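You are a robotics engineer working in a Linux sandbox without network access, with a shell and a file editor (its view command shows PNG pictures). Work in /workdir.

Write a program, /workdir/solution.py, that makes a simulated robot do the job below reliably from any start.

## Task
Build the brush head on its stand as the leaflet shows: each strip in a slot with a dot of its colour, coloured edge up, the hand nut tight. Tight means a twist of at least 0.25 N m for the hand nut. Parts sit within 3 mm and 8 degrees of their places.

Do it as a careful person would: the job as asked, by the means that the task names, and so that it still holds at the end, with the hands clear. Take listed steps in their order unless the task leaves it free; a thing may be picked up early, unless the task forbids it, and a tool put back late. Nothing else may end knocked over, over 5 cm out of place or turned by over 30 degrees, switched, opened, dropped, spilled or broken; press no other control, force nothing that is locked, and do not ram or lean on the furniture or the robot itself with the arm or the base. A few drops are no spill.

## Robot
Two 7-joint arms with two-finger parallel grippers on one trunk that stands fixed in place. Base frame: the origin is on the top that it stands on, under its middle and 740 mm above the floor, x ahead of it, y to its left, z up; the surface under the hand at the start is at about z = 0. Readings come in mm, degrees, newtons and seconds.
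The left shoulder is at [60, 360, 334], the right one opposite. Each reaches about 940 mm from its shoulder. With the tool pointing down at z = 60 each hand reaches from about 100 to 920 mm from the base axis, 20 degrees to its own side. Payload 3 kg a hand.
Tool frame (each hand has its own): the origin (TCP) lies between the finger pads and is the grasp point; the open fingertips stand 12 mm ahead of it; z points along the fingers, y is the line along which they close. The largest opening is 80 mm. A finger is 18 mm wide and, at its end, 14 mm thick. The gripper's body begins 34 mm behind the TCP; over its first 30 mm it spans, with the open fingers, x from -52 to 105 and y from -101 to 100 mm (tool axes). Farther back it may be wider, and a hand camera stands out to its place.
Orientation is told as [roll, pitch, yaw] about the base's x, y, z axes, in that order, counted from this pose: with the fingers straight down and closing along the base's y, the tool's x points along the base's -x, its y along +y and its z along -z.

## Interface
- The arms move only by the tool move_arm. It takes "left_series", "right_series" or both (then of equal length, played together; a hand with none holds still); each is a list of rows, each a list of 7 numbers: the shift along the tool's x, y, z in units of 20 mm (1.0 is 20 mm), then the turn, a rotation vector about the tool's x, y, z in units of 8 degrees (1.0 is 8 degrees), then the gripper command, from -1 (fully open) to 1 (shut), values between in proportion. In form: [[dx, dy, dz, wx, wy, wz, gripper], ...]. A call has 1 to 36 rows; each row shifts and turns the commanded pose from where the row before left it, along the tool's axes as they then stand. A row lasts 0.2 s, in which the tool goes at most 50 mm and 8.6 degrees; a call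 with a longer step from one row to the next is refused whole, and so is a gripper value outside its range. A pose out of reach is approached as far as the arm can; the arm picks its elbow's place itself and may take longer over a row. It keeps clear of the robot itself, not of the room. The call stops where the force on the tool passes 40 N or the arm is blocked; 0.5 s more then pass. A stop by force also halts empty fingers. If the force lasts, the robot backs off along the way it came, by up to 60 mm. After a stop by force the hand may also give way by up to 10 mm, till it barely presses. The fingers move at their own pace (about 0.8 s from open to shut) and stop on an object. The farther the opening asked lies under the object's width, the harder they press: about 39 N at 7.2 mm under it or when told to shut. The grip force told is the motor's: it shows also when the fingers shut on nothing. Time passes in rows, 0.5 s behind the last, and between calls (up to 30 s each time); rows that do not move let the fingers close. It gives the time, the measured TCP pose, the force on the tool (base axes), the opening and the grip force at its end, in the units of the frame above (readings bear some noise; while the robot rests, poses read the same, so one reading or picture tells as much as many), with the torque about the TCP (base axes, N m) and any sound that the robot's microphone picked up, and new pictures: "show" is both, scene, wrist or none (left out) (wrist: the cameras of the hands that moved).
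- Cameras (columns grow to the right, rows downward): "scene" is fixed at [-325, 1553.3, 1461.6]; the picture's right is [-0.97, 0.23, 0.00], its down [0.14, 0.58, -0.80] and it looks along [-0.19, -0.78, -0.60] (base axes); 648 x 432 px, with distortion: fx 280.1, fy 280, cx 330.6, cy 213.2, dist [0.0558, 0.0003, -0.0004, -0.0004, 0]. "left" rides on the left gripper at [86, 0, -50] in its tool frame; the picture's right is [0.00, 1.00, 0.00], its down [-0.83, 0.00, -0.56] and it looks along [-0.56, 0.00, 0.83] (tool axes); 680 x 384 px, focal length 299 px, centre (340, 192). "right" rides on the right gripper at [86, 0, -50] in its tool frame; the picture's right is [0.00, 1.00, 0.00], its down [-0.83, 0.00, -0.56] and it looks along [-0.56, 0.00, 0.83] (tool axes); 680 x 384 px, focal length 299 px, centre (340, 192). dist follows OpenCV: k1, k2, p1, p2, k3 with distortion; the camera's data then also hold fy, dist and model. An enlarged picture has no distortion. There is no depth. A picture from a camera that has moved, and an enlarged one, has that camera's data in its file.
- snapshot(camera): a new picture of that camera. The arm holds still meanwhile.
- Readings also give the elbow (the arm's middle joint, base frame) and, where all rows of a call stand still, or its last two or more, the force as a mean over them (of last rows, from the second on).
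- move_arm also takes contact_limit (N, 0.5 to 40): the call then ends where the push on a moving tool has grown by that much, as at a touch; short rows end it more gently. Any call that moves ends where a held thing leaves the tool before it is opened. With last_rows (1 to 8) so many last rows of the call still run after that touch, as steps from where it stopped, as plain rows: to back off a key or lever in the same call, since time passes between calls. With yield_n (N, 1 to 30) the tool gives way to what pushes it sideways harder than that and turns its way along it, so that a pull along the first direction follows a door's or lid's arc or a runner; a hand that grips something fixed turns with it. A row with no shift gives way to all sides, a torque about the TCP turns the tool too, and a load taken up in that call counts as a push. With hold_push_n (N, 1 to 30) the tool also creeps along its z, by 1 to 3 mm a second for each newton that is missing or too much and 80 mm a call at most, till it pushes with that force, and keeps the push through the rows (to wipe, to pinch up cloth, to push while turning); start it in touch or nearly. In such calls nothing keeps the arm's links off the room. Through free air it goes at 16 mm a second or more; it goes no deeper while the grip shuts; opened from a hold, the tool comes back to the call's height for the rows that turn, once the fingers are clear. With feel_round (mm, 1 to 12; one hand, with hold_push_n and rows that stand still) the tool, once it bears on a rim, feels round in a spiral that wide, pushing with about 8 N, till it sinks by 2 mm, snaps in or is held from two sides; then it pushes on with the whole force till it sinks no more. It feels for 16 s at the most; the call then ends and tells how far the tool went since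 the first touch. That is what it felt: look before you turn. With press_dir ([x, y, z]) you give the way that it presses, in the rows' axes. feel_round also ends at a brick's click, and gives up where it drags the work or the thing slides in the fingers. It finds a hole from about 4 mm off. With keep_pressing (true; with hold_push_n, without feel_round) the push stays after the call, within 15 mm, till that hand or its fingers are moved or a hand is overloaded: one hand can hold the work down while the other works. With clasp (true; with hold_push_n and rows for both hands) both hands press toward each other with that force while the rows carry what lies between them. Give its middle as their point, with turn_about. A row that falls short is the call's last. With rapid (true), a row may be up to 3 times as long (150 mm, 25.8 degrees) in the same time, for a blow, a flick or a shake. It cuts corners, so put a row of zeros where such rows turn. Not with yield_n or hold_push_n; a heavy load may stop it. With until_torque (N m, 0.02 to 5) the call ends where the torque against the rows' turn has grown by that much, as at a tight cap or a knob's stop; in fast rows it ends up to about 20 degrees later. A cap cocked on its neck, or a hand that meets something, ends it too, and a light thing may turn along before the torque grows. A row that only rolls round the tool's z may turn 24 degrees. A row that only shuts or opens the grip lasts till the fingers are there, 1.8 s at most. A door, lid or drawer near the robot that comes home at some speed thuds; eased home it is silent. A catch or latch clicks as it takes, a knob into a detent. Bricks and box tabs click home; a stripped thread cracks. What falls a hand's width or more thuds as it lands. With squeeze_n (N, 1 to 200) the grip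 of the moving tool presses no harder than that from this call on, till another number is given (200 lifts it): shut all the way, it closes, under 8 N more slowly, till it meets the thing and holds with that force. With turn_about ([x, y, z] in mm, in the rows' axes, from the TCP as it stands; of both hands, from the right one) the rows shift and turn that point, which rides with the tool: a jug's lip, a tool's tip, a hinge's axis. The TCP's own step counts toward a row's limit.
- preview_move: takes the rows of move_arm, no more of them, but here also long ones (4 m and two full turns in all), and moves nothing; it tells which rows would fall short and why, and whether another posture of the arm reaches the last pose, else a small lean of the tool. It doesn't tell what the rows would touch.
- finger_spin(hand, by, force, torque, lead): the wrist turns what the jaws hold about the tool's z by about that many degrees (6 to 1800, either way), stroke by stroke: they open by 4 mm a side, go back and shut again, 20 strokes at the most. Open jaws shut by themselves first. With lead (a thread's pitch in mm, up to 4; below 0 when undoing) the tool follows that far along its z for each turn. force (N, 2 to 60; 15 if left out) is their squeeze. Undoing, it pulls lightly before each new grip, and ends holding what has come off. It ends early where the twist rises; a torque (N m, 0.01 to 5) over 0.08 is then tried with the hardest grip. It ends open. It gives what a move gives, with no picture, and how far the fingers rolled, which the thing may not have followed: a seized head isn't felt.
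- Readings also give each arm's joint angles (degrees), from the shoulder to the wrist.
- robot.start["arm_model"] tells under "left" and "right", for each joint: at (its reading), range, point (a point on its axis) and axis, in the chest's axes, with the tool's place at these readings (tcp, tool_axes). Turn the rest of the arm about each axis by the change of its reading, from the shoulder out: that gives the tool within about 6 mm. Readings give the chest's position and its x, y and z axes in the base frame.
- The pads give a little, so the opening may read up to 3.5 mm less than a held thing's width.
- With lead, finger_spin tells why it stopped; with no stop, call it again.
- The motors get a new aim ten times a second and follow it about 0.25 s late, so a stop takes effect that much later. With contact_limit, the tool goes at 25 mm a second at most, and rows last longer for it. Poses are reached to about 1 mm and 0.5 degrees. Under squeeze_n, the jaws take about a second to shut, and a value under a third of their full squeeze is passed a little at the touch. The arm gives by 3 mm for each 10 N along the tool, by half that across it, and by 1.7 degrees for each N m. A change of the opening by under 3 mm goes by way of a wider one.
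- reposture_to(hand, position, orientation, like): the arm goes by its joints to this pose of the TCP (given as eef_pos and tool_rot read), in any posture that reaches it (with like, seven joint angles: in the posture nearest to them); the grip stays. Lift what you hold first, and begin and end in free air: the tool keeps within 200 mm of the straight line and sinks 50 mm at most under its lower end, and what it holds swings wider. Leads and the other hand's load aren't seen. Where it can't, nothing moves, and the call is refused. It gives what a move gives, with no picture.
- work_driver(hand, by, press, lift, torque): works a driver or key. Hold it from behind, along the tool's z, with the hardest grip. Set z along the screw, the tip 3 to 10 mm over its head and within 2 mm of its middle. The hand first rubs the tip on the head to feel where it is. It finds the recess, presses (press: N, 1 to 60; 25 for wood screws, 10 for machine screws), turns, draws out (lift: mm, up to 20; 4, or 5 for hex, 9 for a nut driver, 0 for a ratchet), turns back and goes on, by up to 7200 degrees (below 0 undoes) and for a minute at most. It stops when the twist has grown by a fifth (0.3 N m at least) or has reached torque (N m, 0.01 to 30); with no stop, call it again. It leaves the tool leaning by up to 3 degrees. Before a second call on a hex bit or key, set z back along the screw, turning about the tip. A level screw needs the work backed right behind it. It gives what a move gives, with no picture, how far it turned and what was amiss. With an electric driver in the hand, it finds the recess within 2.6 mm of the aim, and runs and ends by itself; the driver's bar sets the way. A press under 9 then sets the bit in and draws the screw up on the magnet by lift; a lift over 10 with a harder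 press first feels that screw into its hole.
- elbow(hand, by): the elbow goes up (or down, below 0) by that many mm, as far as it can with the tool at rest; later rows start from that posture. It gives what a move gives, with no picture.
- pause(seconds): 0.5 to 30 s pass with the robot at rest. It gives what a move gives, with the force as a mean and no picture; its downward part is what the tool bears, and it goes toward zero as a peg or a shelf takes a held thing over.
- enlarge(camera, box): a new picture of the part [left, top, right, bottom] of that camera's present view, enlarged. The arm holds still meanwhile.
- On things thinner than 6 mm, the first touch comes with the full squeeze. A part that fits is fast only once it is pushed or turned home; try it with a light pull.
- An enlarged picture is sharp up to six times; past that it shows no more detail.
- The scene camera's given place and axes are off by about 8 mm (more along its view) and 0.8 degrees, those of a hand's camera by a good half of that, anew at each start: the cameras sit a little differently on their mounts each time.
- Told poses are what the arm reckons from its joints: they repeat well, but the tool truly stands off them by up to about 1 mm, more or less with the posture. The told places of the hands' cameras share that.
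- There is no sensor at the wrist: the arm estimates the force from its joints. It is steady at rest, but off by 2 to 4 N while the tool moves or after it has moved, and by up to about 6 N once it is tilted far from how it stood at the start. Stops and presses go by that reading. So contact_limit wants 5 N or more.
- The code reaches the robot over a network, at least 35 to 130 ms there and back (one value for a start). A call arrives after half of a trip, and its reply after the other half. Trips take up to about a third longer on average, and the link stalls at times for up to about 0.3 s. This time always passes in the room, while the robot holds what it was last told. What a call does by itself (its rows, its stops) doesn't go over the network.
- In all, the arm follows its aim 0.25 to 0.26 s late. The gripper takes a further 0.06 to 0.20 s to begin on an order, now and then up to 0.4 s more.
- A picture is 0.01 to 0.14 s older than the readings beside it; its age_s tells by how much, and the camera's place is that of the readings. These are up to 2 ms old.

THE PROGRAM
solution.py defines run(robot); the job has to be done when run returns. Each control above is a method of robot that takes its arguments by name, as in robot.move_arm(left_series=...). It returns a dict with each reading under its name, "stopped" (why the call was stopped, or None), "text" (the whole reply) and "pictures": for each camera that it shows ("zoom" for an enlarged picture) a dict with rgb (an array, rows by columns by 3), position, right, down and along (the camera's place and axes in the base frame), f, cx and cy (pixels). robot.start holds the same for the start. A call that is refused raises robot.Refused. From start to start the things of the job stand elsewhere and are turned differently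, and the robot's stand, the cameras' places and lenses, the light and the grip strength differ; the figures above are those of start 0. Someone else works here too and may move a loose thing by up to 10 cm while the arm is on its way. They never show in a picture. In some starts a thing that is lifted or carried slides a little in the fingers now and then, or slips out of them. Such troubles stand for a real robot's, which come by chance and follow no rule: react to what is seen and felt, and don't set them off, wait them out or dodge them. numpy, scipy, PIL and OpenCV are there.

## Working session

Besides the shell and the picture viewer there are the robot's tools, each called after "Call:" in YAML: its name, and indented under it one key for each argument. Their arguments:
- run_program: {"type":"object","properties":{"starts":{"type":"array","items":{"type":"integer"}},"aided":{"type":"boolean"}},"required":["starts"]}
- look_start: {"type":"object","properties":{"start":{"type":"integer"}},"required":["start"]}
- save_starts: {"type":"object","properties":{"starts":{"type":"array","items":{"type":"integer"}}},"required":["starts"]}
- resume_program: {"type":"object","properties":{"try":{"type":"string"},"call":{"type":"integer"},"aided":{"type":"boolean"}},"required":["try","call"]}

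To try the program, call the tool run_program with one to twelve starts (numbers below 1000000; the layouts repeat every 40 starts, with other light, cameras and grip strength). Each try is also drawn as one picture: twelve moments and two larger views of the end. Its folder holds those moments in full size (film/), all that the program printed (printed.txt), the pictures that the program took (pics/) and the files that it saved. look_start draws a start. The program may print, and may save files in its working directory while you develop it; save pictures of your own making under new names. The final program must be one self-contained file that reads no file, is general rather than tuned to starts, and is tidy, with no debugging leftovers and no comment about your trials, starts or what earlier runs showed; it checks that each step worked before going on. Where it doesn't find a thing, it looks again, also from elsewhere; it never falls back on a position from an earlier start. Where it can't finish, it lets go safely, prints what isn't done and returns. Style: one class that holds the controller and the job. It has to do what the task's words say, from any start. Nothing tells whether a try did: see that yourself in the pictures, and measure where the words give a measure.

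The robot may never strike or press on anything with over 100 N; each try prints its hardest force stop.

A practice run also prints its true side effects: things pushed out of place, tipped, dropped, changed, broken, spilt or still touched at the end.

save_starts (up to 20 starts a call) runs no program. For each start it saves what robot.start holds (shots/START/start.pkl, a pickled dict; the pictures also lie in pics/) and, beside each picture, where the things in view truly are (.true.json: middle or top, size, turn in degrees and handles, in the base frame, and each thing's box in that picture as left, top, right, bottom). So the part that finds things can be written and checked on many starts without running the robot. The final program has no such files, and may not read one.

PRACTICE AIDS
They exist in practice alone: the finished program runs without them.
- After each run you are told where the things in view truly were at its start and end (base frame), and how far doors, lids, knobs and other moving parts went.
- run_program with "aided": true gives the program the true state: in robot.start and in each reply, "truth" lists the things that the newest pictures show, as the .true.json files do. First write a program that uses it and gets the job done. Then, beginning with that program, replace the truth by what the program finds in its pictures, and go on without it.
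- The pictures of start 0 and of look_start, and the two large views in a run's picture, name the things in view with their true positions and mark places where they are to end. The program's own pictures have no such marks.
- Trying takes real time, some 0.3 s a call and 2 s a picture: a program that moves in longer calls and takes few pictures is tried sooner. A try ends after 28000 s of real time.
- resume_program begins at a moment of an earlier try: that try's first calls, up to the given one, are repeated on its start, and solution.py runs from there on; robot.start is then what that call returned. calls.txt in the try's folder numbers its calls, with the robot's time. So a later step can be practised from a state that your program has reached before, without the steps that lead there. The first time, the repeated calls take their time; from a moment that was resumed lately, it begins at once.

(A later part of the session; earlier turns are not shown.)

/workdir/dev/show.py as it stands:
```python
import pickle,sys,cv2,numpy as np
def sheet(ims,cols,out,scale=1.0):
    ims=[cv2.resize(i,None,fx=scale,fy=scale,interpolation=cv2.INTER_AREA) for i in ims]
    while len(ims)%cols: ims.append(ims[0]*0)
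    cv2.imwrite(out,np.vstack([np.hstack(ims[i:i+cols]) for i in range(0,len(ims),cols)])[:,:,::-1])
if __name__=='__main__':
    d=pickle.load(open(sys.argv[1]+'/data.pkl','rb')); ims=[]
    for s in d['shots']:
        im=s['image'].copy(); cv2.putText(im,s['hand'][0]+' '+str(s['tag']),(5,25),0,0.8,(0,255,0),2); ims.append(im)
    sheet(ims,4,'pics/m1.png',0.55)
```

Call:
run_program:
  starts: [2,4,5,12,14,16,18,23,26,27,28,35]
  aided: true

```text
start 2: the program ran to its end; ended at 65 s after 59 calls; force stops 0; side effects: none; picture: runs/015_start2/film.png
truly, at the start (base frame, mm): slotted hub middle [232.0, 363.0, 31.0], turned 44.0 degrees; spacer ring middle [193.0, 49.0, 8.0], turned 144.0 degrees; end flange middle [407.0, 349.0, 12.0], turned -15.0 degrees; spacer ring middle [491.0, -49.0, 15.0], turned -99.0 degrees; end flange middle [407.0, -195.0, 16.0], turned 162.0 degrees; red brush strip middle [318.0, 205.0, 37.0], turned -90.0 degrees; blue brush strip middle [318.0, -115.0, 37.0], turned -90.0 degrees; red brush strip middle [362.0, 205.0, 37.0], turned -90.0 degrees; blue brush strip middle [362.0, -115.0, 37.0], turned -90.0 degrees; red brush strip middle [406.0, 205.0, 37.0], turned -90.0 degrees; blue brush strip middle [406.0, -115.0, 37.0], turned -90.0 degrees; red brush strip middle [450.0, 205.0, 37.0], turned -90.0 degrees; blue brush strip middle [450.0, -115.0, 37.0], turned -90.0 degrees; thick washer middle [250.0, 90.0, 22.0], turned -90.0 degrees; hand nut middle [152.0, -134.0, 8.0], turned 156.0 degrees; leaflet middle [611.0, 84.0, 133.0], turned -89.0 degrees
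truly, at the end (base frame, mm): slotted hub middle [232.0, 363.0, 31.0], turned 44.0 degrees; spacer ring middle [193.0, 49.0, 8.0], turned 144.0 degrees; end flange middle [407.0, 349.0, 12.0], turned -15.0 degrees; spacer ring middle [491.0, -49.0, 15.0], turned -99.0 degrees; end flange middle [407.0, -195.0, 16.0], turned 162.0 degrees; red brush strip middle [318.0, 205.0, 37.0], turned -90.0 degrees; blue brush strip middle [318.0, -115.0, 37.0], turned -90.0 degrees; red brush strip middle [362.0, 205.0, 37.0], turned -90.0 degrees; blue brush strip middle [362.0, -115.0, 37.0], turned -90.0 degrees; red brush strip middle [406.0, 205.0, 37.0], turned -90.0 degrees; blue brush strip middle [406.0, -115.0, 37.0], turned -90.0 degrees; red brush strip middle [450.0, 205.0, 37.0], turned -90.0 degrees; blue brush strip middle [450.0, -115.0, 37.0], turned -90.0 degrees; thick washer middle [250.0, 90.0, 22.0], turned -90.0 degrees; hand nut middle [152.0, -134.0, 8.0], turned 156.0 degrees; dressing stand middle [365.0, 45.0, 85.0], turned -90.0 degrees

start 4: the program ran to its end; ended at 66 s after 58 calls; force stops 0; side effects: none; picture: runs/015_start4/film.png
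truly, at the start (base frame, mm): slotted hub middle [154.0, 178.0, 25.0], turned -50.0 degrees; end flange middle [311.0, 368.0, 16.0], turned -123.0 degrees; spacer ring middle [202.0, -14.0, 16.0], turned -66.0 degrees; end flange middle [141.0, -157.0, 4.0], turned -19.0 degrees; red brush strip middle [318.0, 255.0, 37.0], turned -90.0 degrees; blue brush strip middle [318.0, -65.0, 37.0], turned -90.0 degrees; red brush strip middle [362.0, 255.0, 37.0], turned -90.0 degrees; blue brush strip middle [362.0, -65.0, 37.0], turned -90.0 degrees; red brush strip middle [406.0, 255.0, 37.0], turned -90.0 degrees; blue brush strip middle [406.0, -65.0, 37.0], turned -90.0 degrees; red brush strip middle [450.0, 255.0, 37.0], turned -90.0 degrees; blue brush strip middle [450.0, -65.0, 37.0], turned -90.0 degrees; hand nut middle [266.0, -116.0, 20.0], turned -86.0 degrees; cup hinge middle [470.0, -245.0, 31.0], turned -90.0 degrees; leaflet middle [597.0, 200.0, 133.0], turned -89.0 degrees; cup hinge middle [470.0, -325.0, 31.0], turned -90.0 degrees
truly, at the end (base frame, mm): slotted hub middle [154.0, 178.0, 25.0], turned -50.0 degrees; spacer ring middle [402.0, 328.0, 20.0], turned 14.0 degrees; end flange middle [311.0, 368.0, 16.0], turned -123.0 degrees; spacer ring middle [202.0, -14.0, 16.0], turned -66.0 degrees; end flange middle [141.0, -157.0, 4.0], turned -19.0 degrees; red brush strip middle [318.0, 255.0, 37.0], turned -90.0 degrees; blue brush strip middle [318.0, -65.0, 37.0], turned -90.0 degrees; red brush strip middle [362.0, 255.0, 37.0], turned -90.0 degrees; blue brush strip middle [362.0, -65.0, 37.0], turned -90.0 degrees; red brush strip middle [406.0, 255.0, 37.0], turned -90.0 degrees; blue brush strip middle [406.0, -65.0, 37.0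], turned -90.0 degrees; red brush strip middle [450.0, 255.0, 37.0], turned -90.0 degrees; blue brush strip middle [450.0, -65.0, 37.0], turned -90.0 degrees; thick washer middle [250.0, 140.0, 22.0], turned -90.0 degrees; hand nut middle [266.0, -116.0, 20.0], turned -86.0 degrees; dressing stand middle [365.0, 95.0, 85.0], turned -90.0 degrees

start 5: the program ran to its end; ended at 64 s after 58 calls; force stops 0; side effects: none; picture: runs/015_start5/film.png
truly, at the start (base frame, mm): slotted hub middle [243.0, 349.0, 34.0], turned 75.0 degrees; spacer ring middle [344.0, 332.0, 20.0], turned -160.0 degrees; end flange middle [455.0, 296.0, 16.0], turned 155.0 degrees; spacer ring middle [192.0, -30.0, 8.0], turned -141.0 degrees; end flange middle [98.0, -5.0, 4.0], turned -167.0 degrees; red brush strip middle [318.0, 205.0, 37.0], turned -90.0 degrees; blue brush strip middle [318.0, -115.0, 37.0], turned -90.0 degrees; red brush strip middle [362.0, 205.0, 37.0], turned -90.0 degrees; blue brush strip middle [362.0, -115.0, 37.0], turned -90.0 degrees; red brush strip middle [406.0, 205.0, 37.0], turned -90.0 degrees; blue brush strip middle [406.0, -115.0, 37.0], turned -90.0 degrees; red brush strip middle [450.0, 205.0, 37.0], turned -90.0 degrees; blue brush strip middle [450.0, -115.0, 37.0], turned -90.0 degrees; thick washer middle [250.0, 90.0, 22.0], turned -90.0 degrees; hand nut middle [163.0, 117.0, 8.0], turned 52.0 degrees; leaflet middle [610.0, 45.0, 133.0], turned -90.0 degrees
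truly, at the end (base frame, mm): slotted hub middle [243.0, 349.0, 34.0], turned 75.0 degrees; spacer ring middle [344.0, 332.0, 20.0], turned -160.0 degrees; end flange middle [455.0, 296.0, 16.0], turned 155.0 degrees; spacer ring middle [192.0, -30.0, 8.0], turned -141.0 degrees; end flange middle [98.0, -5.0, 4.0], turned -167.0 degrees; red brush strip middle [318.0, 205.0, 37.0], turned -90.0 degrees; blue brush strip middle [318.0, -115.0, 37.0], turned -90.0 degrees; red brush strip middle [362.0, 205.0, 37.0], turned -90.0 degrees; blue brush strip middle [362.0, -115.0, 37.0], turned -90.0 degrees; red brush strip middle [406.0, 205.0, 37.0], turned -90.0 degrees; blue brush strip middle [406.0, -115.0, 37.0], turned -90.0 degrees; red brush strip middle [450.0, 205.0, 37.0], turned -90.0 degrees; blue brush strip middle [450.0, -115.0, 37.0], turned -90.0 degrees; thick washer middle [250.0, 90.0, 22.0], turned -90.0 degrees; hand nut middle [163.0, 117.0, 8.0], turned 52.0 degrees; dressing stand middle [365.0, 45.0, 85.0], turned -90.0 degrees

start 12: the program ran to its end; ended at 68 s after 56 calls; force stops 0; side effects: none; picture: runs/015_start12/film.png
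truly, at the start (base frame, mm): slotted hub middle [486.0, 367.0, 33.0], turned 177.0 degrees; spacer ring middle [151.0, -31.0, 8.0], turned -113.0 degrees; end flange middle [76.0, 125.0, 4.0], turned -136.0 degrees; spacer ring middle [202.0, -127.0, 16.0], turned -116.0 degrees; end flange middle [297.0, -157.0, 16.0], turned -71.0 degrees; red brush strip middle [318.0, 255.0, 37.0], turned -90.0 degrees; blue brush strip middle [318.0, -65.0, 37.0], turned -90.0 degrees; red brush strip middle [362.0, 255.0, 37.0], turned -90.0 degrees; blue brush strip middle [362.0, -65.0, 37.0], turned -90.0 degrees; red brush strip middle [406.0, 255.0, 37.0], turned -90.0 degrees; blue brush strip middle [406.0, -65.0, 37.0], turned -90.0 degrees; red brush strip middle [450.0, 255.0, 37.0], turned -90.0 degrees; blue brush strip middle [450.0, -65.0, 37.0], turned -90.0 degrees; thick washer middle [250.0, 140.0, 22.0], turned -90.0 degrees; hand nut middle [257.0, 250.0, 20.0], turned 87.0 degrees; cup hinge middle [470.0, -245.0, 31.0], turned -90.0 degrees
truly, at the end (base frame, mm): slotted hub middle [486.0, 367.0, 33.0], turned 177.0 degrees; spacer ring middle [151.0, -31.0, 8.0], turned -113.0 degrees; end flange middle [76.0, 125.0, 4.0], turned -136.0 degrees; spacer ring middle [202.0, -127.0, 16.0], turned -116.0 degrees; end flange middle [297.0, -157.0, 16.0], turned -71.0 degrees; red brush strip middle [318.0, 255.0, 37.0], turned -90.0 degrees; blue brush strip middle [318.0, -65.0, 37.0], turned -90.0 degrees; red brush strip middle [362.0, 255.0, 37.0], turned -90.0 degrees; blue brush strip middle [362.0, -65.0, 37.0], turned -90.0 degrees; red brush strip middle [406.0, 255.0, 37.0], turned -90.0 degrees; blue brush strip middle [406.0, -65.0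, 37.0], turned -90.0 degrees; red brush strip middle [450.0, 255.0, 37.0], turned -90.0 degrees; blue brush strip middle [450.0, -65.0, 37.0], turned -90.0 degrees; thick washer middle [250.0, 140.0, 22.0], turned -90.0 degrees; hand nut middle [257.0, 250.0, 20.0], turned 87.0 degrees; dressing stand middle [365.0, 95.0, 85.0], turned -90.0 degrees

start 14: the program ran to its end; ended at 64 s after 58 calls; force stops 0; side effects: none; picture: runs/015_start14/film.png
truly, at the start (base frame, mm): slotted hub middle [448.0, 398.0, 34.0], turned 171.0 degrees; spacer ring middle [227.0, 64.0, 20.0], turned -97.0 degrees; end flange middle [229.0, 286.0, 16.0], turned -112.0 degrees; spacer ring middle [211.0, -8.0, 20.0], turned 111.0 degrees; end flange middle [254.0, -84.0, 16.0], turned -109.0 degrees; red brush strip middle [318.0, 255.0, 37.0], turned -90.0 degrees; blue brush strip middle [318.0, -65.0, 37.0], turned -90.0 degrees; red brush strip middle [362.0, 255.0, 37.0], turned -90.0 degrees; blue brush strip middle [362.0, -65.0, 37.0], turned -90.0 degrees; red brush strip middle [406.0, 255.0, 37.0], turned -90.0 degrees; blue brush strip middle [406.0, -65.0, 37.0], turned -90.0 degrees; red brush strip middle [450.0, 255.0, 37.0], turned -90.0 degrees; blue brush strip middle [450.0, -65.0, 37.0], turned -90.0 degrees; thick washer middle [250.0, 140.0, 22.0], turned -90.0 degrees; hand nut middle [194.0, 195.0, 10.0], turned 138.0 degrees; leaflet middle [610.0, 98.0, 133.0], turned -89.0 degrees
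truly, at the end (base frame, mm): slotted hub middle [448.0, 398.0, 34.0], turned 171.0 degrees; spacer ring middle [227.0, 64.0, 20.0], turned -97.0 degrees; end flange middle [229.0, 286.0, 16.0], turned -112.0 degrees; spacer ring middle [211.0, -8.0, 20.0], turned 111.0 degrees; end flange middle [254.0, -84.0, 16.0], turned -109.0 degrees; red brush strip middle [318.0, 255.0, 37.0], turned -90.0 degrees; blue brush strip middle [318.0, -65.0, 37.0], turned -90.0 degrees; red brush strip middle [362.0, 255.0, 37.0], turned -90.0 degrees; blue brush strip middle [362.0, -65.0, 37.0], turned -90.0 degrees; red brush strip middle [406.0, 255.0, 37.0], turned -90.0 degrees; blue brush strip middle [406.0, -65.0, 37.0], turned -90.0 degrees; red brush strip middle [450.0, 255.0, 37.0], turned -90.0 degrees; blue brush strip middle [450.0, -65.0, 37.0], turned -90.0 degrees; thick washer middle [250.0, 140.0, 22.0], turned -90.0 degrees; hand nut middle [194.0, 195.0, 10.0], turned 138.0 degrees; dressing stand middle [365.0, 95.0, 85.0], turned -90.0 degrees

start 16: the program ran to its end; ended at 63 s after 56 calls; force stops 0; side effects: none; picture: runs/015_start16/film.png
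truly, at the start (base frame, mm): slotted hub middle [163.0, 109.0, 25.0], turned 59.0 degrees; spacer ring middle [438.0, 332.0, 20.0], turned 145.0 degrees; end flange middle [237.0, 372.0, 16.0], turned -17.0 degrees; spacer ring middle [240.0, -204.0, 15.0], turned -114.0 degrees; end flange middle [203.0, -47.0, 14.0], turned 0.0 degrees; red brush strip middle [318.0, 255.0, 37.0], turned -90.0 degrees; blue brush strip middle [318.0, -65.0, 37.0], turned -90.0 degrees; red brush strip middle [362.0, 255.0, 37.0], turned -90.0 degrees; blue brush strip middle [362.0, -65.0, 37.0], turned -90.0 degrees; red brush strip middle [406.0, 255.0, 37.0], turned -90.0 degrees; blue brush strip middle [406.0, -65.0, 37.0], turned -90.0 degrees; red brush strip middle [450.0, 255.0, 37.0], turned -90.0 degrees; blue brush strip middle [450.0, -65.0, 37.0], turned -90.0 degrees; thick washer middle [250.0, 140.0, 22.0], turned -90.0 degrees; hand nut middle [211.0, 204.0, 20.0], turned 38.0 degrees; leaflet middle [611.0, 119.0, 133.0], turned -88.0 degrees
truly, at the end (base frame, mm): slotted hub middle [163.0, 109.0, 25.0], turned 59.0 degrees; spacer ring middle [438.0, 332.0, 20.0], turned 145.0 degrees; end flange middle [237.0, 372.0, 16.0], turned -17.0 degrees; spacer ring middle [240.0, -204.0, 15.0], turned -114.0 degrees; end flange middle [203.0, -47.0, 14.0], turned 0.0 degrees; red brush strip middle [318.0, 255.0, 37.0], turned -90.0 degrees; blue brush strip middle [318.0, -65.0, 37.0], turned -90.0 degrees; red brush strip middle [362.0, 255.0, 37.0], turned -90.0 degrees; blue brush strip middle [362.0, -65.0, 37.0], turned -90.0 degrees; red brush strip middle [406.0, 255.0, 37.0], turned -90.0 degrees; blue brush strip middle [406.0, -65.0, 37.0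], turned -90.0 degrees; red brush strip middle [450.0, 255.0, 37.0], turned -90.0 degrees; blue brush strip middle [450.0, -65.0, 37.0], turned -90.0 degrees; thick washer middle [250.0, 140.0, 22.0], turned -90.0 degrees; hand nut middle [211.0, 204.0, 20.0], turned 38.0 degrees; dressing stand middle [365.0, 95.0, 85.0], turned -90.0 degrees

start 18: the program ran to its end; ended at 67 s after 58 calls; force stops 0; side effects: none; picture: runs/015_start18/film.png
truly, at the start (base frame, mm): slotted hub middle [273.0, 366.0, 31.0], turned 21.0 degrees; spacer ring middle [163.0, 273.0, 8.0], turned -9.0 degrees; end flange middle [102.0, -7.0, 4.0], turned 165.0 degrees; spacer ring middle [173.0, -124.0, 8.0], turned 10.0 degrees; end flange middle [264.0, -206.0, 16.0], turned 32.0 degrees; red brush strip middle [318.0, 205.0, 37.0], turned -90.0 degrees; blue brush strip middle [318.0, -115.0, 37.0], turned -90.0 degrees; red brush strip middle [362.0, 205.0, 37.0], turned -90.0 degrees; blue brush strip middle [362.0, -115.0, 37.0], turned -90.0 degrees; red brush strip middle [406.0, 205.0, 37.0], turned -90.0 degrees; blue brush strip middle [406.0, -115.0, 37.0], turned -90.0 degrees; red brush strip middle [450.0, 205.0, 37.0], turned -90.0 degrees; blue brush strip middle [450.0, -115.0, 37.0], turned -90.0 degrees; thick washer middle [250.0, 90.0, 22.0], turned -90.0 degrees; hand nut middle [195.0, 63.0, 10.0], turned 69.0 degrees; cup hinge middle [470.0, -295.0, 31.0], turned -90.0 degrees
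truly, at the end (base frame, mm): slotted hub middle [273.0, 366.0, 31.0], turned 21.0 degrees; spacer ring middle [163.0, 273.0, 8.0], turned -9.0 degrees; end flange middle [102.0, -7.0, 4.0], turned 165.0 degrees; spacer ring middle [173.0, -124.0, 8.0], turned 10.0 degrees; end flange middle [264.0, -206.0, 16.0], turned 32.0 degrees; red brush strip middle [318.0, 205.0, 37.0], turned -90.0 degrees; blue brush strip middle [318.0, -115.0, 37.0], turned -90.0 degrees; red brush strip middle [362.0, 205.0, 37.0], turned -90.0 degrees; blue brush strip middle [362.0, -115.0, 37.0], turned -90.0 degrees; red brush strip middle [406.0, 205.0, 37.0], turned -90.0 degrees; blue brush strip middle [406.0, -115.0, 37.0], turned -90.0 degrees; red brush strip middle [450.0, 205.0, 37.0], turned -90.0 degrees; blue brush strip middle [450.0, -115.0, 37.0], turned -90.0 degrees; thick washer middle [250.0, 90.0, 22.0], turned -90.0 degrees; hand nut middle [195.0, 63.0, 10.0], turned 69.0 degrees; dressing stand middle [365.0, 45.0, 85.0], turned -90.0 degrees

start 23: the program ran to its end; ended at 76 s after 65 calls; force stops 0; side effects: none; picture: runs/015_start23/film.png
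truly, at the start (base frame, mm): slotted hub middle [193.0, 673.0, 33.0], turned 158.0 degrees; spacer ring middle [193.0, 299.0, 8.0], turned 54.0 degrees; end flange middle [387.0, 666.0, 16.0], turned 23.0 degrees; spacer ring middle [279.0, 556.0, 20.0], turned 103.0 degrees; end flange middle [164.0, 461.0, 4.0], turned -83.0 degrees; red brush strip middle [318.0, 555.0, 37.0], turned -90.0 degrees; blue brush strip middle [318.0, 235.0, 37.0], turned -90.0 degrees; red brush strip middle [362.0, 555.0, 37.0], turned -90.0 degrees; blue brush strip middle [362.0, 235.0, 37.0], turned -90.0 degrees; red brush strip middle [406.0, 555.0, 37.0], turned -90.0 degrees; blue brush strip middle [406.0, 235.0, 37.0], turned -90.0 degrees; red brush strip middle [450.0, 555.0, 37.0], turned -90.0 degrees; blue brush strip middle [450.0, 235.0, 37.0], turned -90.0 degrees; thick washer middle [250.0, 440.0, 22.0], turned -90.0 degrees; hand nut middle [170.0, 543.0, 8.0], turned -40.0 degrees; cup hinge middle [470.0, 55.0, 31.0], turned -90.0 degrees
truly, at the end (base frame, mm): slotted hub middle [193.0, 673.0, 33.0], turned 158.0 degrees; spacer ring middle [193.0, 299.0, 8.0], turned 54.0 degrees; end flange middle [387.0, 666.0, 16.0], turned 23.0 degrees; spacer ring middle [279.0, 556.0, 20.0], turned 103.0 degrees; end flange middle [164.0, 461.0, 4.0], turned -83.0 degrees; red brush strip middle [318.0, 555.0, 37.0], turned -90.0 degrees; blue brush strip middle [318.0, 235.0, 37.0], turned -90.0 degrees; red brush strip middle [362.0, 555.0, 37.0], turned -90.0 degrees; blue brush strip middle [362.0, 235.0, 37.0], turned -90.0 degrees; red brush strip middle [406.0, 555.0, 37.0], turned -90.0 degrees; blue brush strip middle [406.0, 235.0, 37.0], turned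 -90.0 degrees; red brush strip middle [450.0, 555.0, 37.0], turned -90.0 degrees; blue brush strip middle [450.0, 235.0, 37.0], turned -90.0 degrees; thick washer middle [250.0, 440.0, 22.0], turned -90.0 degrees; hand nut middle [170.0, 543.0, 8.0], turned -40.0 degrees; dressing stand middle [365.0, 395.0, 85.0], turned -90.0 degrees

start 26: the program ran to its end; ended at 70 s after 58 calls; force stops 0; side effects: none; picture: runs/015_start26/film.png
truly, at the start (base frame, mm): slotted hub middle [436.0, 402.0, 33.0], turned 167.0 degrees; spacer ring middle [151.0, -105.0, 8.0], turned 30.0 degrees; end flange middle [346.0, 380.0, 16.0], turned -162.0 degrees; spacer ring middle [194.0, 281.0, 14.0], turned 162.0 degrees; end flange middle [113.0, 123.0, 4.0], turned -25.0 degrees; red brush strip middle [318.0, 255.0, 37.0], turned -90.0 degrees; blue brush strip middle [318.0, -65.0, 37.0], turned -90.0 degrees; red brush strip middle [362.0, 255.0, 37.0], turned -90.0 degrees; blue brush strip middle [362.0, -65.0, 37.0], turned -90.0 degrees; red brush strip middle [406.0, 255.0, 37.0], turned -90.0 degrees; blue brush strip middle [406.0, -65.0, 37.0], turned -90.0 degrees; red brush strip middle [450.0, 255.0, 37.0], turned -90.0 degrees; blue brush strip middle [450.0, -65.0, 37.0], turned -90.0 degrees; thick washer middle [250.0, 140.0, 22.0], turned -90.0 degrees; hand nut middle [478.0, 157.0, 15.0], turned 9.0 degrees; leaflet middle [610.0, 95.0, 133.0], turned -90.0 degrees
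truly, at the end (base frame, mm): slotted hub middle [436.0, 402.0, 33.0], turned 167.0 degrees; spacer ring middle [151.0, -105.0, 8.0], turned 30.0 degrees; end flange middle [346.0, 380.0, 16.0], turned -162.0 degrees; spacer ring middle [194.0, 281.0, 14.0], turned 162.0 degrees; end flange middle [113.0, 123.0, 4.0], turned -25.0 degrees; red brush strip middle [318.0, 255.0, 37.0], turned -90.0 degrees; blue brush strip middle [318.0, -65.0, 37.0], turned -90.0 degrees; red brush strip middle [362.0, 255.0, 37.0], turned -90.0 degrees; blue brush strip middle [362.0, -65.0, 37.0], turned -90.0 degrees; red brush strip middle [406.0, 255.0, 37.0], turned -90.0 degrees; blue brush strip middle [406.0, -65.0, 37.0], turned -90.0 degrees; red brush strip middle [450.0, 255.0, 37.0], turned -90.0 degrees; blue brush strip middle [450.0, -65.0, 37.0], turned -90.0 degrees; thick washer middle [250.0, 140.0, 22.0], turned -90.0 degrees; hand nut middle [478.0, 157.0, 15.0], turned 9.0 degrees; dressing stand middle [365.0, 95.0, 85.0], turned -90.0 degrees

start 27: the program ran to its end; ended at 64 s after 57 calls; force stops 0; side effects: none; picture: runs/015_start27/film.png
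truly, at the start (base frame, mm): slotted hub middle [355.0, 494.0, 25.0], turned 8.0 degrees; spacer ring middle [416.0, 410.0, 20.0], turned -65.0 degrees; end flange middle [243.0, 67.0, 16.0], turned -23.0 degrees; spacer ring middle [479.0, 137.0, 16.0], turned -91.0 degrees; end flange middle [422.0, -123.0, 16.0], turned 158.0 degrees; red brush strip middle [318.0, 305.0, 37.0], turned -90.0 degrees; blue brush strip middle [318.0, -15.0, 37.0], turned -90.0 degrees; red brush strip middle [362.0, 305.0, 37.0], turned -90.0 degrees; blue brush strip middle [362.0, -15.0, 37.0], turned -90.0 degrees; red brush strip middle [406.0, 305.0, 37.0], turned -90.0 degrees; blue brush strip middle [406.0, -15.0, 37.0], turned -90.0 degrees; red brush strip middle [450.0, 305.0, 37.0], turned -90.0 degrees; blue brush strip middle [450.0, -15.0, 37.0], turned -90.0 degrees; thick washer middle [250.0, 190.0, 22.0], turned -90.0 degrees; hand nut middle [175.0, 276.0, 8.0], turned 99.0 degrees; leaflet middle [610.0, 145.0, 133.0], turned -90.0 degrees
truly, at the end (base frame, mm): slotted hub middle [355.0, 494.0, 25.0], turned 8.0 degrees; spacer ring middle [416.0, 410.0, 20.0], turned -65.0 degrees; end flange middle [243.0, 67.0, 16.0], turned -23.0 degrees; spacer ring middle [479.0, 137.0, 16.0], turned -91.0 degrees; end flange middle [422.0, -123.0, 16.0], turned 158.0 degrees; red brush strip middle [318.0, 305.0, 37.0], turned -90.0 degrees; blue brush strip middle [318.0, -15.0, 37.0], turned -90.0 degrees; red brush strip middle [362.0, 305.0, 37.0], turned -90.0 degrees; blue brush strip middle [362.0, -15.0, 37.0], turned -90.0 degrees; red brush strip middle [406.0, 305.0, 37.0], turned -90.0 degrees; blue brush strip middle [406.0, -15.0, 37.0], turned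 -90.0 degrees; red brush strip middle [450.0, 305.0, 37.0], turned -90.0 degrees; blue brush strip middle [450.0, -15.0, 37.0], turned -90.0 degrees; thick washer middle [250.0, 190.0, 22.0], turned -90.0 degrees; hand nut middle [175.0, 276.0, 8.0], turned 99.0 degrees; dressing stand middle [365.0, 145.0, 85.0], turned -90.0 degrees

start 28: the program ran to its end; ended at 65 s after 58 calls; force stops 0; side effects: none; picture: runs/015_start28/film.png
truly, at the start (base frame, mm): slotted hub middle [248.0, 323.0, 37.0], turned -14.0 degrees; spacer ring middle [175.0, 257.0, 8.0], turned -117.0 degrees; end flange middle [156.0, 82.0, 4.0], turned 50.0 degrees; spacer ring middle [178.0, -46.0, 8.0], turned 160.0 degrees; end flange middle [221.0, -148.0, 15.0], turned -84.0 degrees; red brush strip middle [318.0, 305.0, 37.0], turned -90.0 degrees; blue brush strip middle [318.0, -15.0, 37.0], turned -90.0 degrees; red brush strip middle [362.0, 305.0, 37.0], turned -90.0 degrees; blue brush strip middle [362.0, -15.0, 37.0], turned -90.0 degrees; red brush strip middle [406.0, 305.0, 37.0], turned -90.0 degrees; blue brush strip middle [406.0, -15.0, 37.0], turned -90.0 degrees; red brush strip middle [450.0, 305.0, 37.0], turned -90.0 degrees; blue brush strip middle [450.0, -15.0, 37.0], turned -90.0 degrees; thick washer middle [250.0, 190.0, 22.0], turned -90.0 degrees; hand nut middle [259.0, -46.0, 20.0], turned -45.0 degrees; leaflet middle [597.0, 148.0, 133.0], turned -93.0 degrees
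truly, at the end (base frame, mm): slotted hub middle [248.0, 323.0, 37.0], turned -14.0 degrees; spacer ring middle [175.0, 257.0, 8.0], turned -117.0 degrees; end flange middle [156.0, 82.0, 4.0], turned 50.0 degrees; spacer ring middle [178.0, -46.0, 8.0], turned 160.0 degrees; end flange middle [221.0, -148.0, 15.0], turned -84.0 degrees; red brush strip middle [318.0, 305.0, 37.0], turned -90.0 degrees; blue brush strip middle [318.0, -15.0, 37.0], turned -90.0 degrees; red brush strip middle [362.0, 305.0, 37.0], turned -90.0 degrees; blue brush strip middle [362.0, -15.0, 37.0], turned -90.0 degrees; red brush strip middle [406.0, 305.0, 37.0], turned -90.0 degrees; blue brush strip middle [406.0, -15.0, 37.0], turned -90.0 degrees; red brush strip middle [450.0, 305.0, 37.0], turned -90.0 degrees; blue brush strip middle [450.0, -15.0, 37.0], turned -90.0 degrees; thick washer middle [250.0, 190.0, 22.0], turned -90.0 degrees; hand nut middle [259.0, -46.0, 20.0], turned -45.0 degrees; dressing stand middle [365.0, 145.0, 85.0], turned -90.0 degrees

start 35: the program ran to its end; ended at 64 s after 56 calls; force stops 0; side effects: none; picture: runs/015_start35/film.png
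truly, at the start (base frame, mm): slotted hub middle [400.0, 402.0, 33.0], turned -27.0 degrees; spacer ring middle [171.0, 340.0, 8.0], turned 83.0 degrees; end flange middle [130.0, 191.0, 4.0], turned -102.0 degrees; spacer ring middle [159.0, 72.0, 8.0], turned 124.0 degrees; end flange middle [358.0, -182.0, 16.0], turned -156.0 degrees; red brush strip middle [318.0, 255.0, 37.0], turned -90.0 degrees; blue brush strip middle [318.0, -65.0, 37.0], turned -90.0 degrees; red brush strip middle [362.0, 255.0, 37.0], turned -90.0 degrees; blue brush strip middle [362.0, -65.0, 37.0], turned -90.0 degrees; red brush strip middle [406.0, 255.0, 37.0], turned -90.0 degrees; blue brush strip middle [406.0, -65.0, 37.0], turned -90.0 degrees; red brush strip middle [450.0, 255.0, 37.0], turned -90.0 degrees; blue brush strip middle [450.0, -65.0, 37.0], turned -90.0 degrees; thick washer middle [250.0, 140.0, 22.0], turned -90.0 degrees; hand nut middle [250.0, 288.0, 20.0], turned -20.0 degrees; leaflet middle [588.0, 112.0, 133.0], turned -89.0 degrees
truly, at the end (base frame, mm): slotted hub middle [400.0, 402.0, 33.0], turned -27.0 degrees; spacer ring middle [171.0, 340.0, 8.0], turned 83.0 degrees; end flange middle [130.0, 191.0, 4.0], turned -102.0 degrees; spacer ring middle [159.0, 72.0, 8.0], turned 124.0 degrees; end flange middle [358.0, -182.0, 16.0], turned -156.0 degrees; red brush strip middle [318.0, 255.0, 37.0], turned -90.0 degrees; blue brush strip middle [318.0, -65.0, 37.0], turned -90.0 degrees; red brush strip middle [362.0, 255.0, 37.0], turned -90.0 degrees; blue brush strip middle [362.0, -65.0, 37.0], turned -90.0 degrees; red brush strip middle [406.0, 255.0, 37.0], turned -90.0 degrees; blue brush strip middle [406.0, -65.0, 37.0],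 turned -90.0 degrees; red brush strip middle [450.0, 255.0, 37.0], turned -90.0 degrees; blue brush strip middle [450.0, -65.0, 37.0], turned -90.0 degrees; thick washer middle [250.0, 140.0, 22.0], turned -90.0 degrees; hand nut middle [250.0, 288.0, 20.0], turned -20.0 degrees; dressing stand middle [365.0, 95.0, 85.0], turned -90.0 degrees
```

```bash
cd /workdir; ls runs/015_start2; ls runs/015_start2/pics | head -8; python3 dev/show.py runs/015_start2; python3 -c "
import pickle
d=pickle.load(open('runs/015_start2/data.pkl','rb'))
for t in d['truth']:
    if 'strip' not in t['name']: print(t)
"; cat runs/015_start2/log.txt
```

```text
calls.txt
data.pkl
film
film.png
log.txt
pics
printed.txt
solution.py
000_left.json
000_left.png
000_right.json
000_right.png
000_scene.json
000_scene.png
009_right.json
009_right.png
{'name': 'slotted hub', 'centre': [232.0, 363.0, 31.0], 'size': [58.0, 58.0, 50.0], 'yaw': 44.0, 'tilt': 13, 'foot_top_z': [-3.0, 65.0]}
{'name': 'spacer ring', 'centre': [193.0, 49.0, 8.0], 'size': [32.0, 30.0, 16.0], 'yaw': 144.0, 'tilt': 0, 'foot_top_z': [0.0, 16.0]}
{'name': 'end flange', 'centre': [407.0, 349.0, 12.0], 'size': [56.0, 53.0, 8.0], 'yaw': -15.0, 'tilt': 17, 'foot_top_z': [-1.0, 26.0]}
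{'name': 'spacer ring', 'centre': [491.0, -49.0, 15.0], 'size': [32.0, 30.0, 16.0], 'yaw': -99.0, 'tilt': 90, 'foot_top_z': [-5.0, 35.0]}
{'name': 'end flange', 'centre': [407.0, -195.0, 16.0], 'size': [56.0, 53.0, 8.0], 'yaw': 162.0, 'tilt': 0, 'foot_top_z': [12.0, 20.0]}
{'name': 'thick washer', 'centre': [250.0, 90.0, 22.0], 'size': [30.0, 29.0, 4.0], 'yaw': -90.0, 'tilt': 0, 'foot_top_z': [20.0, 24.0]}
{'name': 'hand nut', 'centre': [152.0, -134.0, 8.0], 'size': [40.0, 38.0, 16.0], 'yaw': 156.0, 'tilt': 0, 'foot_top_z': [0.0, 16.0]}
{'name': 'leaflet', 'centre': [611.0, 84.0, 133.0], 'size': [420.0, 193.0, 265.0], 'yaw': -89.0, 'tilt': 0, 'foot_top_z': [0.0, 265.0]}
{'name': 'dressing stand', 'centre': [365.0, 45.0, 85.0], 'size': [130.0, 130.0, 146.0], 'yaw': -90.0, 'tilt': 0, 'foot_top_z': [12.0, 158.0]}
right
left
left 0 left 16.1 [344.7, 209.4, 328.0] [0.0, 25.7, -27.9] [27.0, -22.7, 0.8, 140.3, 0.2, 88.2, -0.3]
left 1 left 19.0 [317.6, 139.1, 222.2] [0.0, 1.0, -40.7] [40.9, -26.8, -0.3, 163.4, -0.2, 44.3, 0.1]
left 2 left 21.8 [321.6, 64.7, 218.1] [0.0, 25.7, -115.5] [55.0, -8.6, 1.8, 145.8, -25.2, 59.3, -42.6]
left 3 left 25.4 [391.2, 146.8, 218.5] [0.0, 25.7, 34.4] [22.9, -8.7, 1.5, 145.9, 25.7, 59.5, 42.3]
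left 4 left 32.0 [344.8, 115.4, 225.4] [0.1, 10.5, 149.3] [42.5, -24.8, -1.9, 165.0, -5.0, 29.5, -165.9]
left 5 left 37.5 [306.7, -0.4, 308.4] [0.0, 25.6, -55.5] [46.7, -1.8, 8.8, 121.6, 0.3, 85.7, -0.1]
right 0 right 43.2 [336.6, -107.8, 328.9] [-0.1, 25.8, 42.4] [40.7, -13.3, 1.6, 131.3, 0.2, 87.9, -0.3]
right 1 right 46.0 [321.4, -53.5, 222.9] [-0.1, 0.6, 49.5] [47.2, -15.0, 2.4, 152.9, 0.7, 42.6, -0.5]
right 2 right 48.8 [314.1, 21.0, 218.8] [-0.1, 25.8, 124.6] [60.2, 1.1, 3.6, 134.4, -26.0, 60.4, -44.6]
right 3 right 52.6 [394.7, -49.4, 218.8] [0.1, 25.5, -25.2] [43.1, 0.8, -7.6, 134.8, 25.8, 60.2, 44.6]
right 4 right 59.2 [344.6, -24.6, 225.7] [-0.1, 10.4, -140.5] [52.5, -12.7, -2.8, 153.7, -4.9, 28.9, -165.7]
right 5 right 64.8 [301.8, 93.4, 309.0] [-0.1, 25.6, 62.2] [60.0, 11.3, 2.1, 104.7, -0.5, 89.6, 0.1]
```

View /workdir/pics/m1.png

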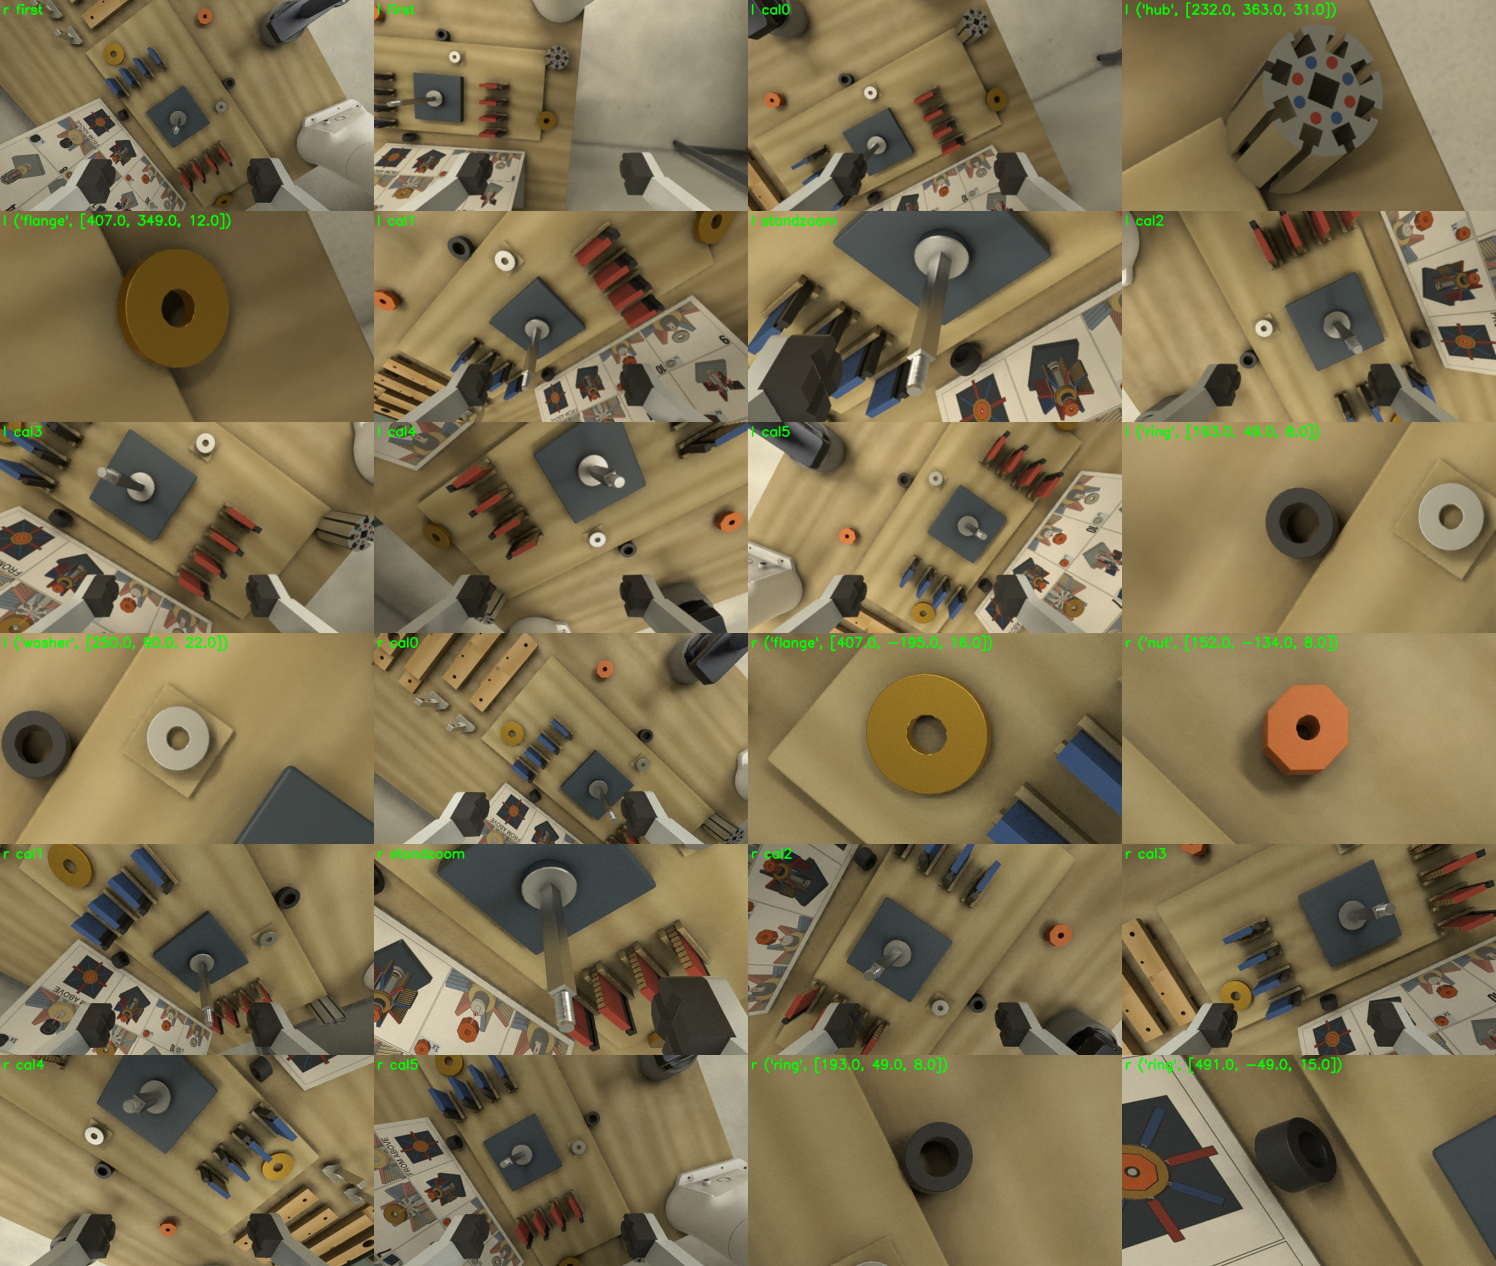

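```bash
cd /workdir; cat > dev/data.py <<'EOF'
import pickle,glob,sys,cv2,numpy as np
sys.path.insert(0,'/workdir/dev')
from show import sheet
DIRS={int(d.split('start')[-1]):d for d in sorted(glob.glob('/workdir/runs/01[45]_start*'))}
def load(n): return pickle.load(open(DIRS[n]+'/data.pkl','rb'))
EOF
python3 - <<'EOF'
import sys; sys.path.insert(0,'dev')
from data import *
ims=[]
for n in sorted(DIRS):
    d=load(n)
    for s in d['shots']:
        if isinstance(s['tag'],tuple):
            t=[t for t in d['truth'] if t['centre']==s['tag'][1]][0]
            if t['tilt']>3 or s['tag'][0]=='hub':
                im=s['image'][:,148:532].copy(); cv2.putText(im,'%d %s %d'%(n,s['hand'][0],t['tilt']),(5,30),0,1,(0,255,0),2); ims.append(im)
print(len(ims)); sheet(ims,7,'pics/m1.png',0.55)
EOF
```

```text
32
```

View /workdir/pics/m1.png

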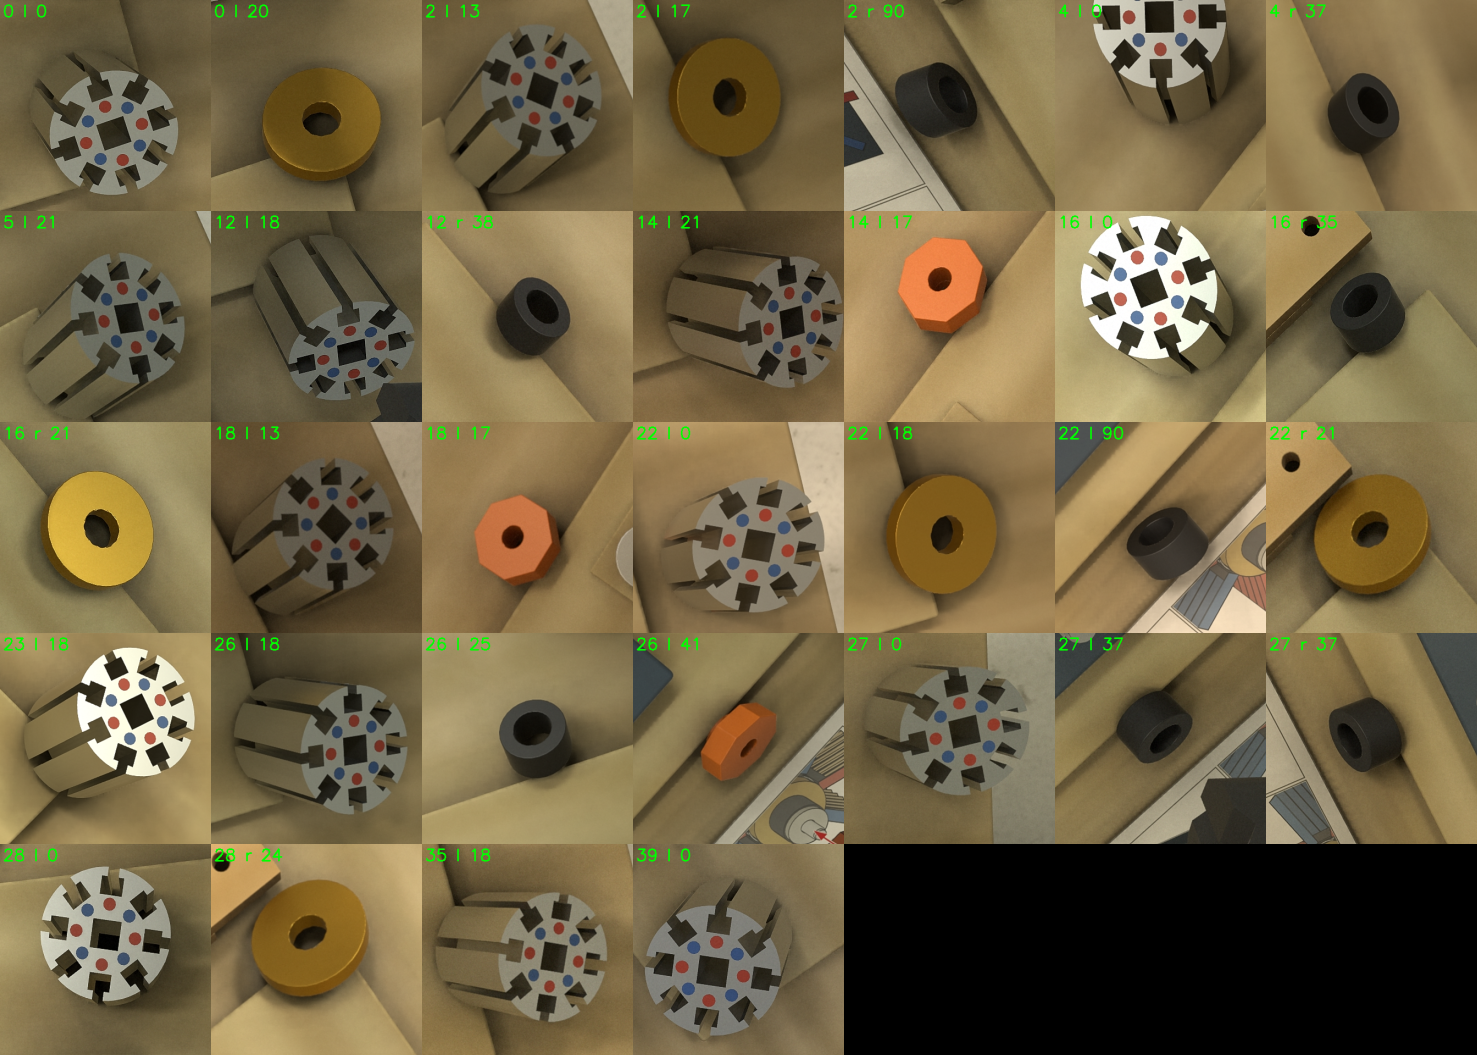

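```bash
cd /workdir; for d in runs/00* runs/01[0-3]*; do echo $d $(ls $d | grep -v -e calls -e film -e printed -e solution | tr '\n' ' ' | cut -c1-400) $(ls $d/pics | wc -l); done; cat dev/mont.py
```

```text
runs/002_start1 pics 6
runs/004_start0 a.pkl b.pkl c.pkl d.pkl pics z0.pkl z1.pkl z2.pkl z3.pkl 24
runs/005_start0 flangetop.pkl hubside.pkl hubtop.pkl nutside.pkl nuttop.pkl pics ringtop.pkl spinside.pkl spinside2.pkl spintop.pkl stripend.pkl stripside.pkl striptop.pkl washside.pkl washtop.pkl x.pkl 36
runs/006_start0 pics 6
runs/007_start0 g1.pkl g2.pkl held.pkl held2.pkl pics pre.pkl s1.pkl s2.pkl s3.pkl wash.pkl 24
runs/008_start0 fldone.pkl flheld.pkl flover.pkl g1.pkl g2.pkl hubdone.pkl hubheld.pkl hubover.pkl pics ringdone.pkl ringdrop.pkl ringheld.pkl ringover.pkl 42
runs/009_start0 done.pkl held.pkl over0.pkl over5.pkl pics 10
runs/010_start0 fl.pkl fl2.pkl nut.pkl nut0.pkl nut1.pkl nut2.pkl nut3.pkl nut4.pkl pics washer.pkl 38
runs/011_start0 nut0.pkl nut1.pkl nut2.pkl nut3.pkl nut4.pkl pics tip.pkl tip2.pkl 32
runs/012_start0 pics 6
runs/013_start0 pics 6
import pickle,cv2,numpy as np,sys
d=sys.argv[1]; out=sys.argv[2]
def L(n):
    im=pickle.load(open(d+'/'+n+'.pkl','rb'))[0]['rgb'][:,:,::-1].copy()
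    im=cv2.resize(im,(680,384)) if im.shape[:2]!=(384,680) else im
    cv2.putText(im,n,(5,18),0,0.6,(0,255,0),2); return im
ims=[L(n) for n in sys.argv[3:]]
if len(ims)%2: ims.append(ims[0]*0)
cv2.imwrite(out,np.vstack([np.hstack(ims[i:i+2]) for i in range(0,len(ims),2)]))
```

```bash
cd /workdir/runs; python3 ../dev/mont.py . ../pics/m1.png 005_start0/striptop 005_start0/stripside 005_start0/stripend 009_start0/held 009_start0/over0 009_start0/over5 008_start0/hubheld 008_start0/hubover
```

```text
(no output)
```

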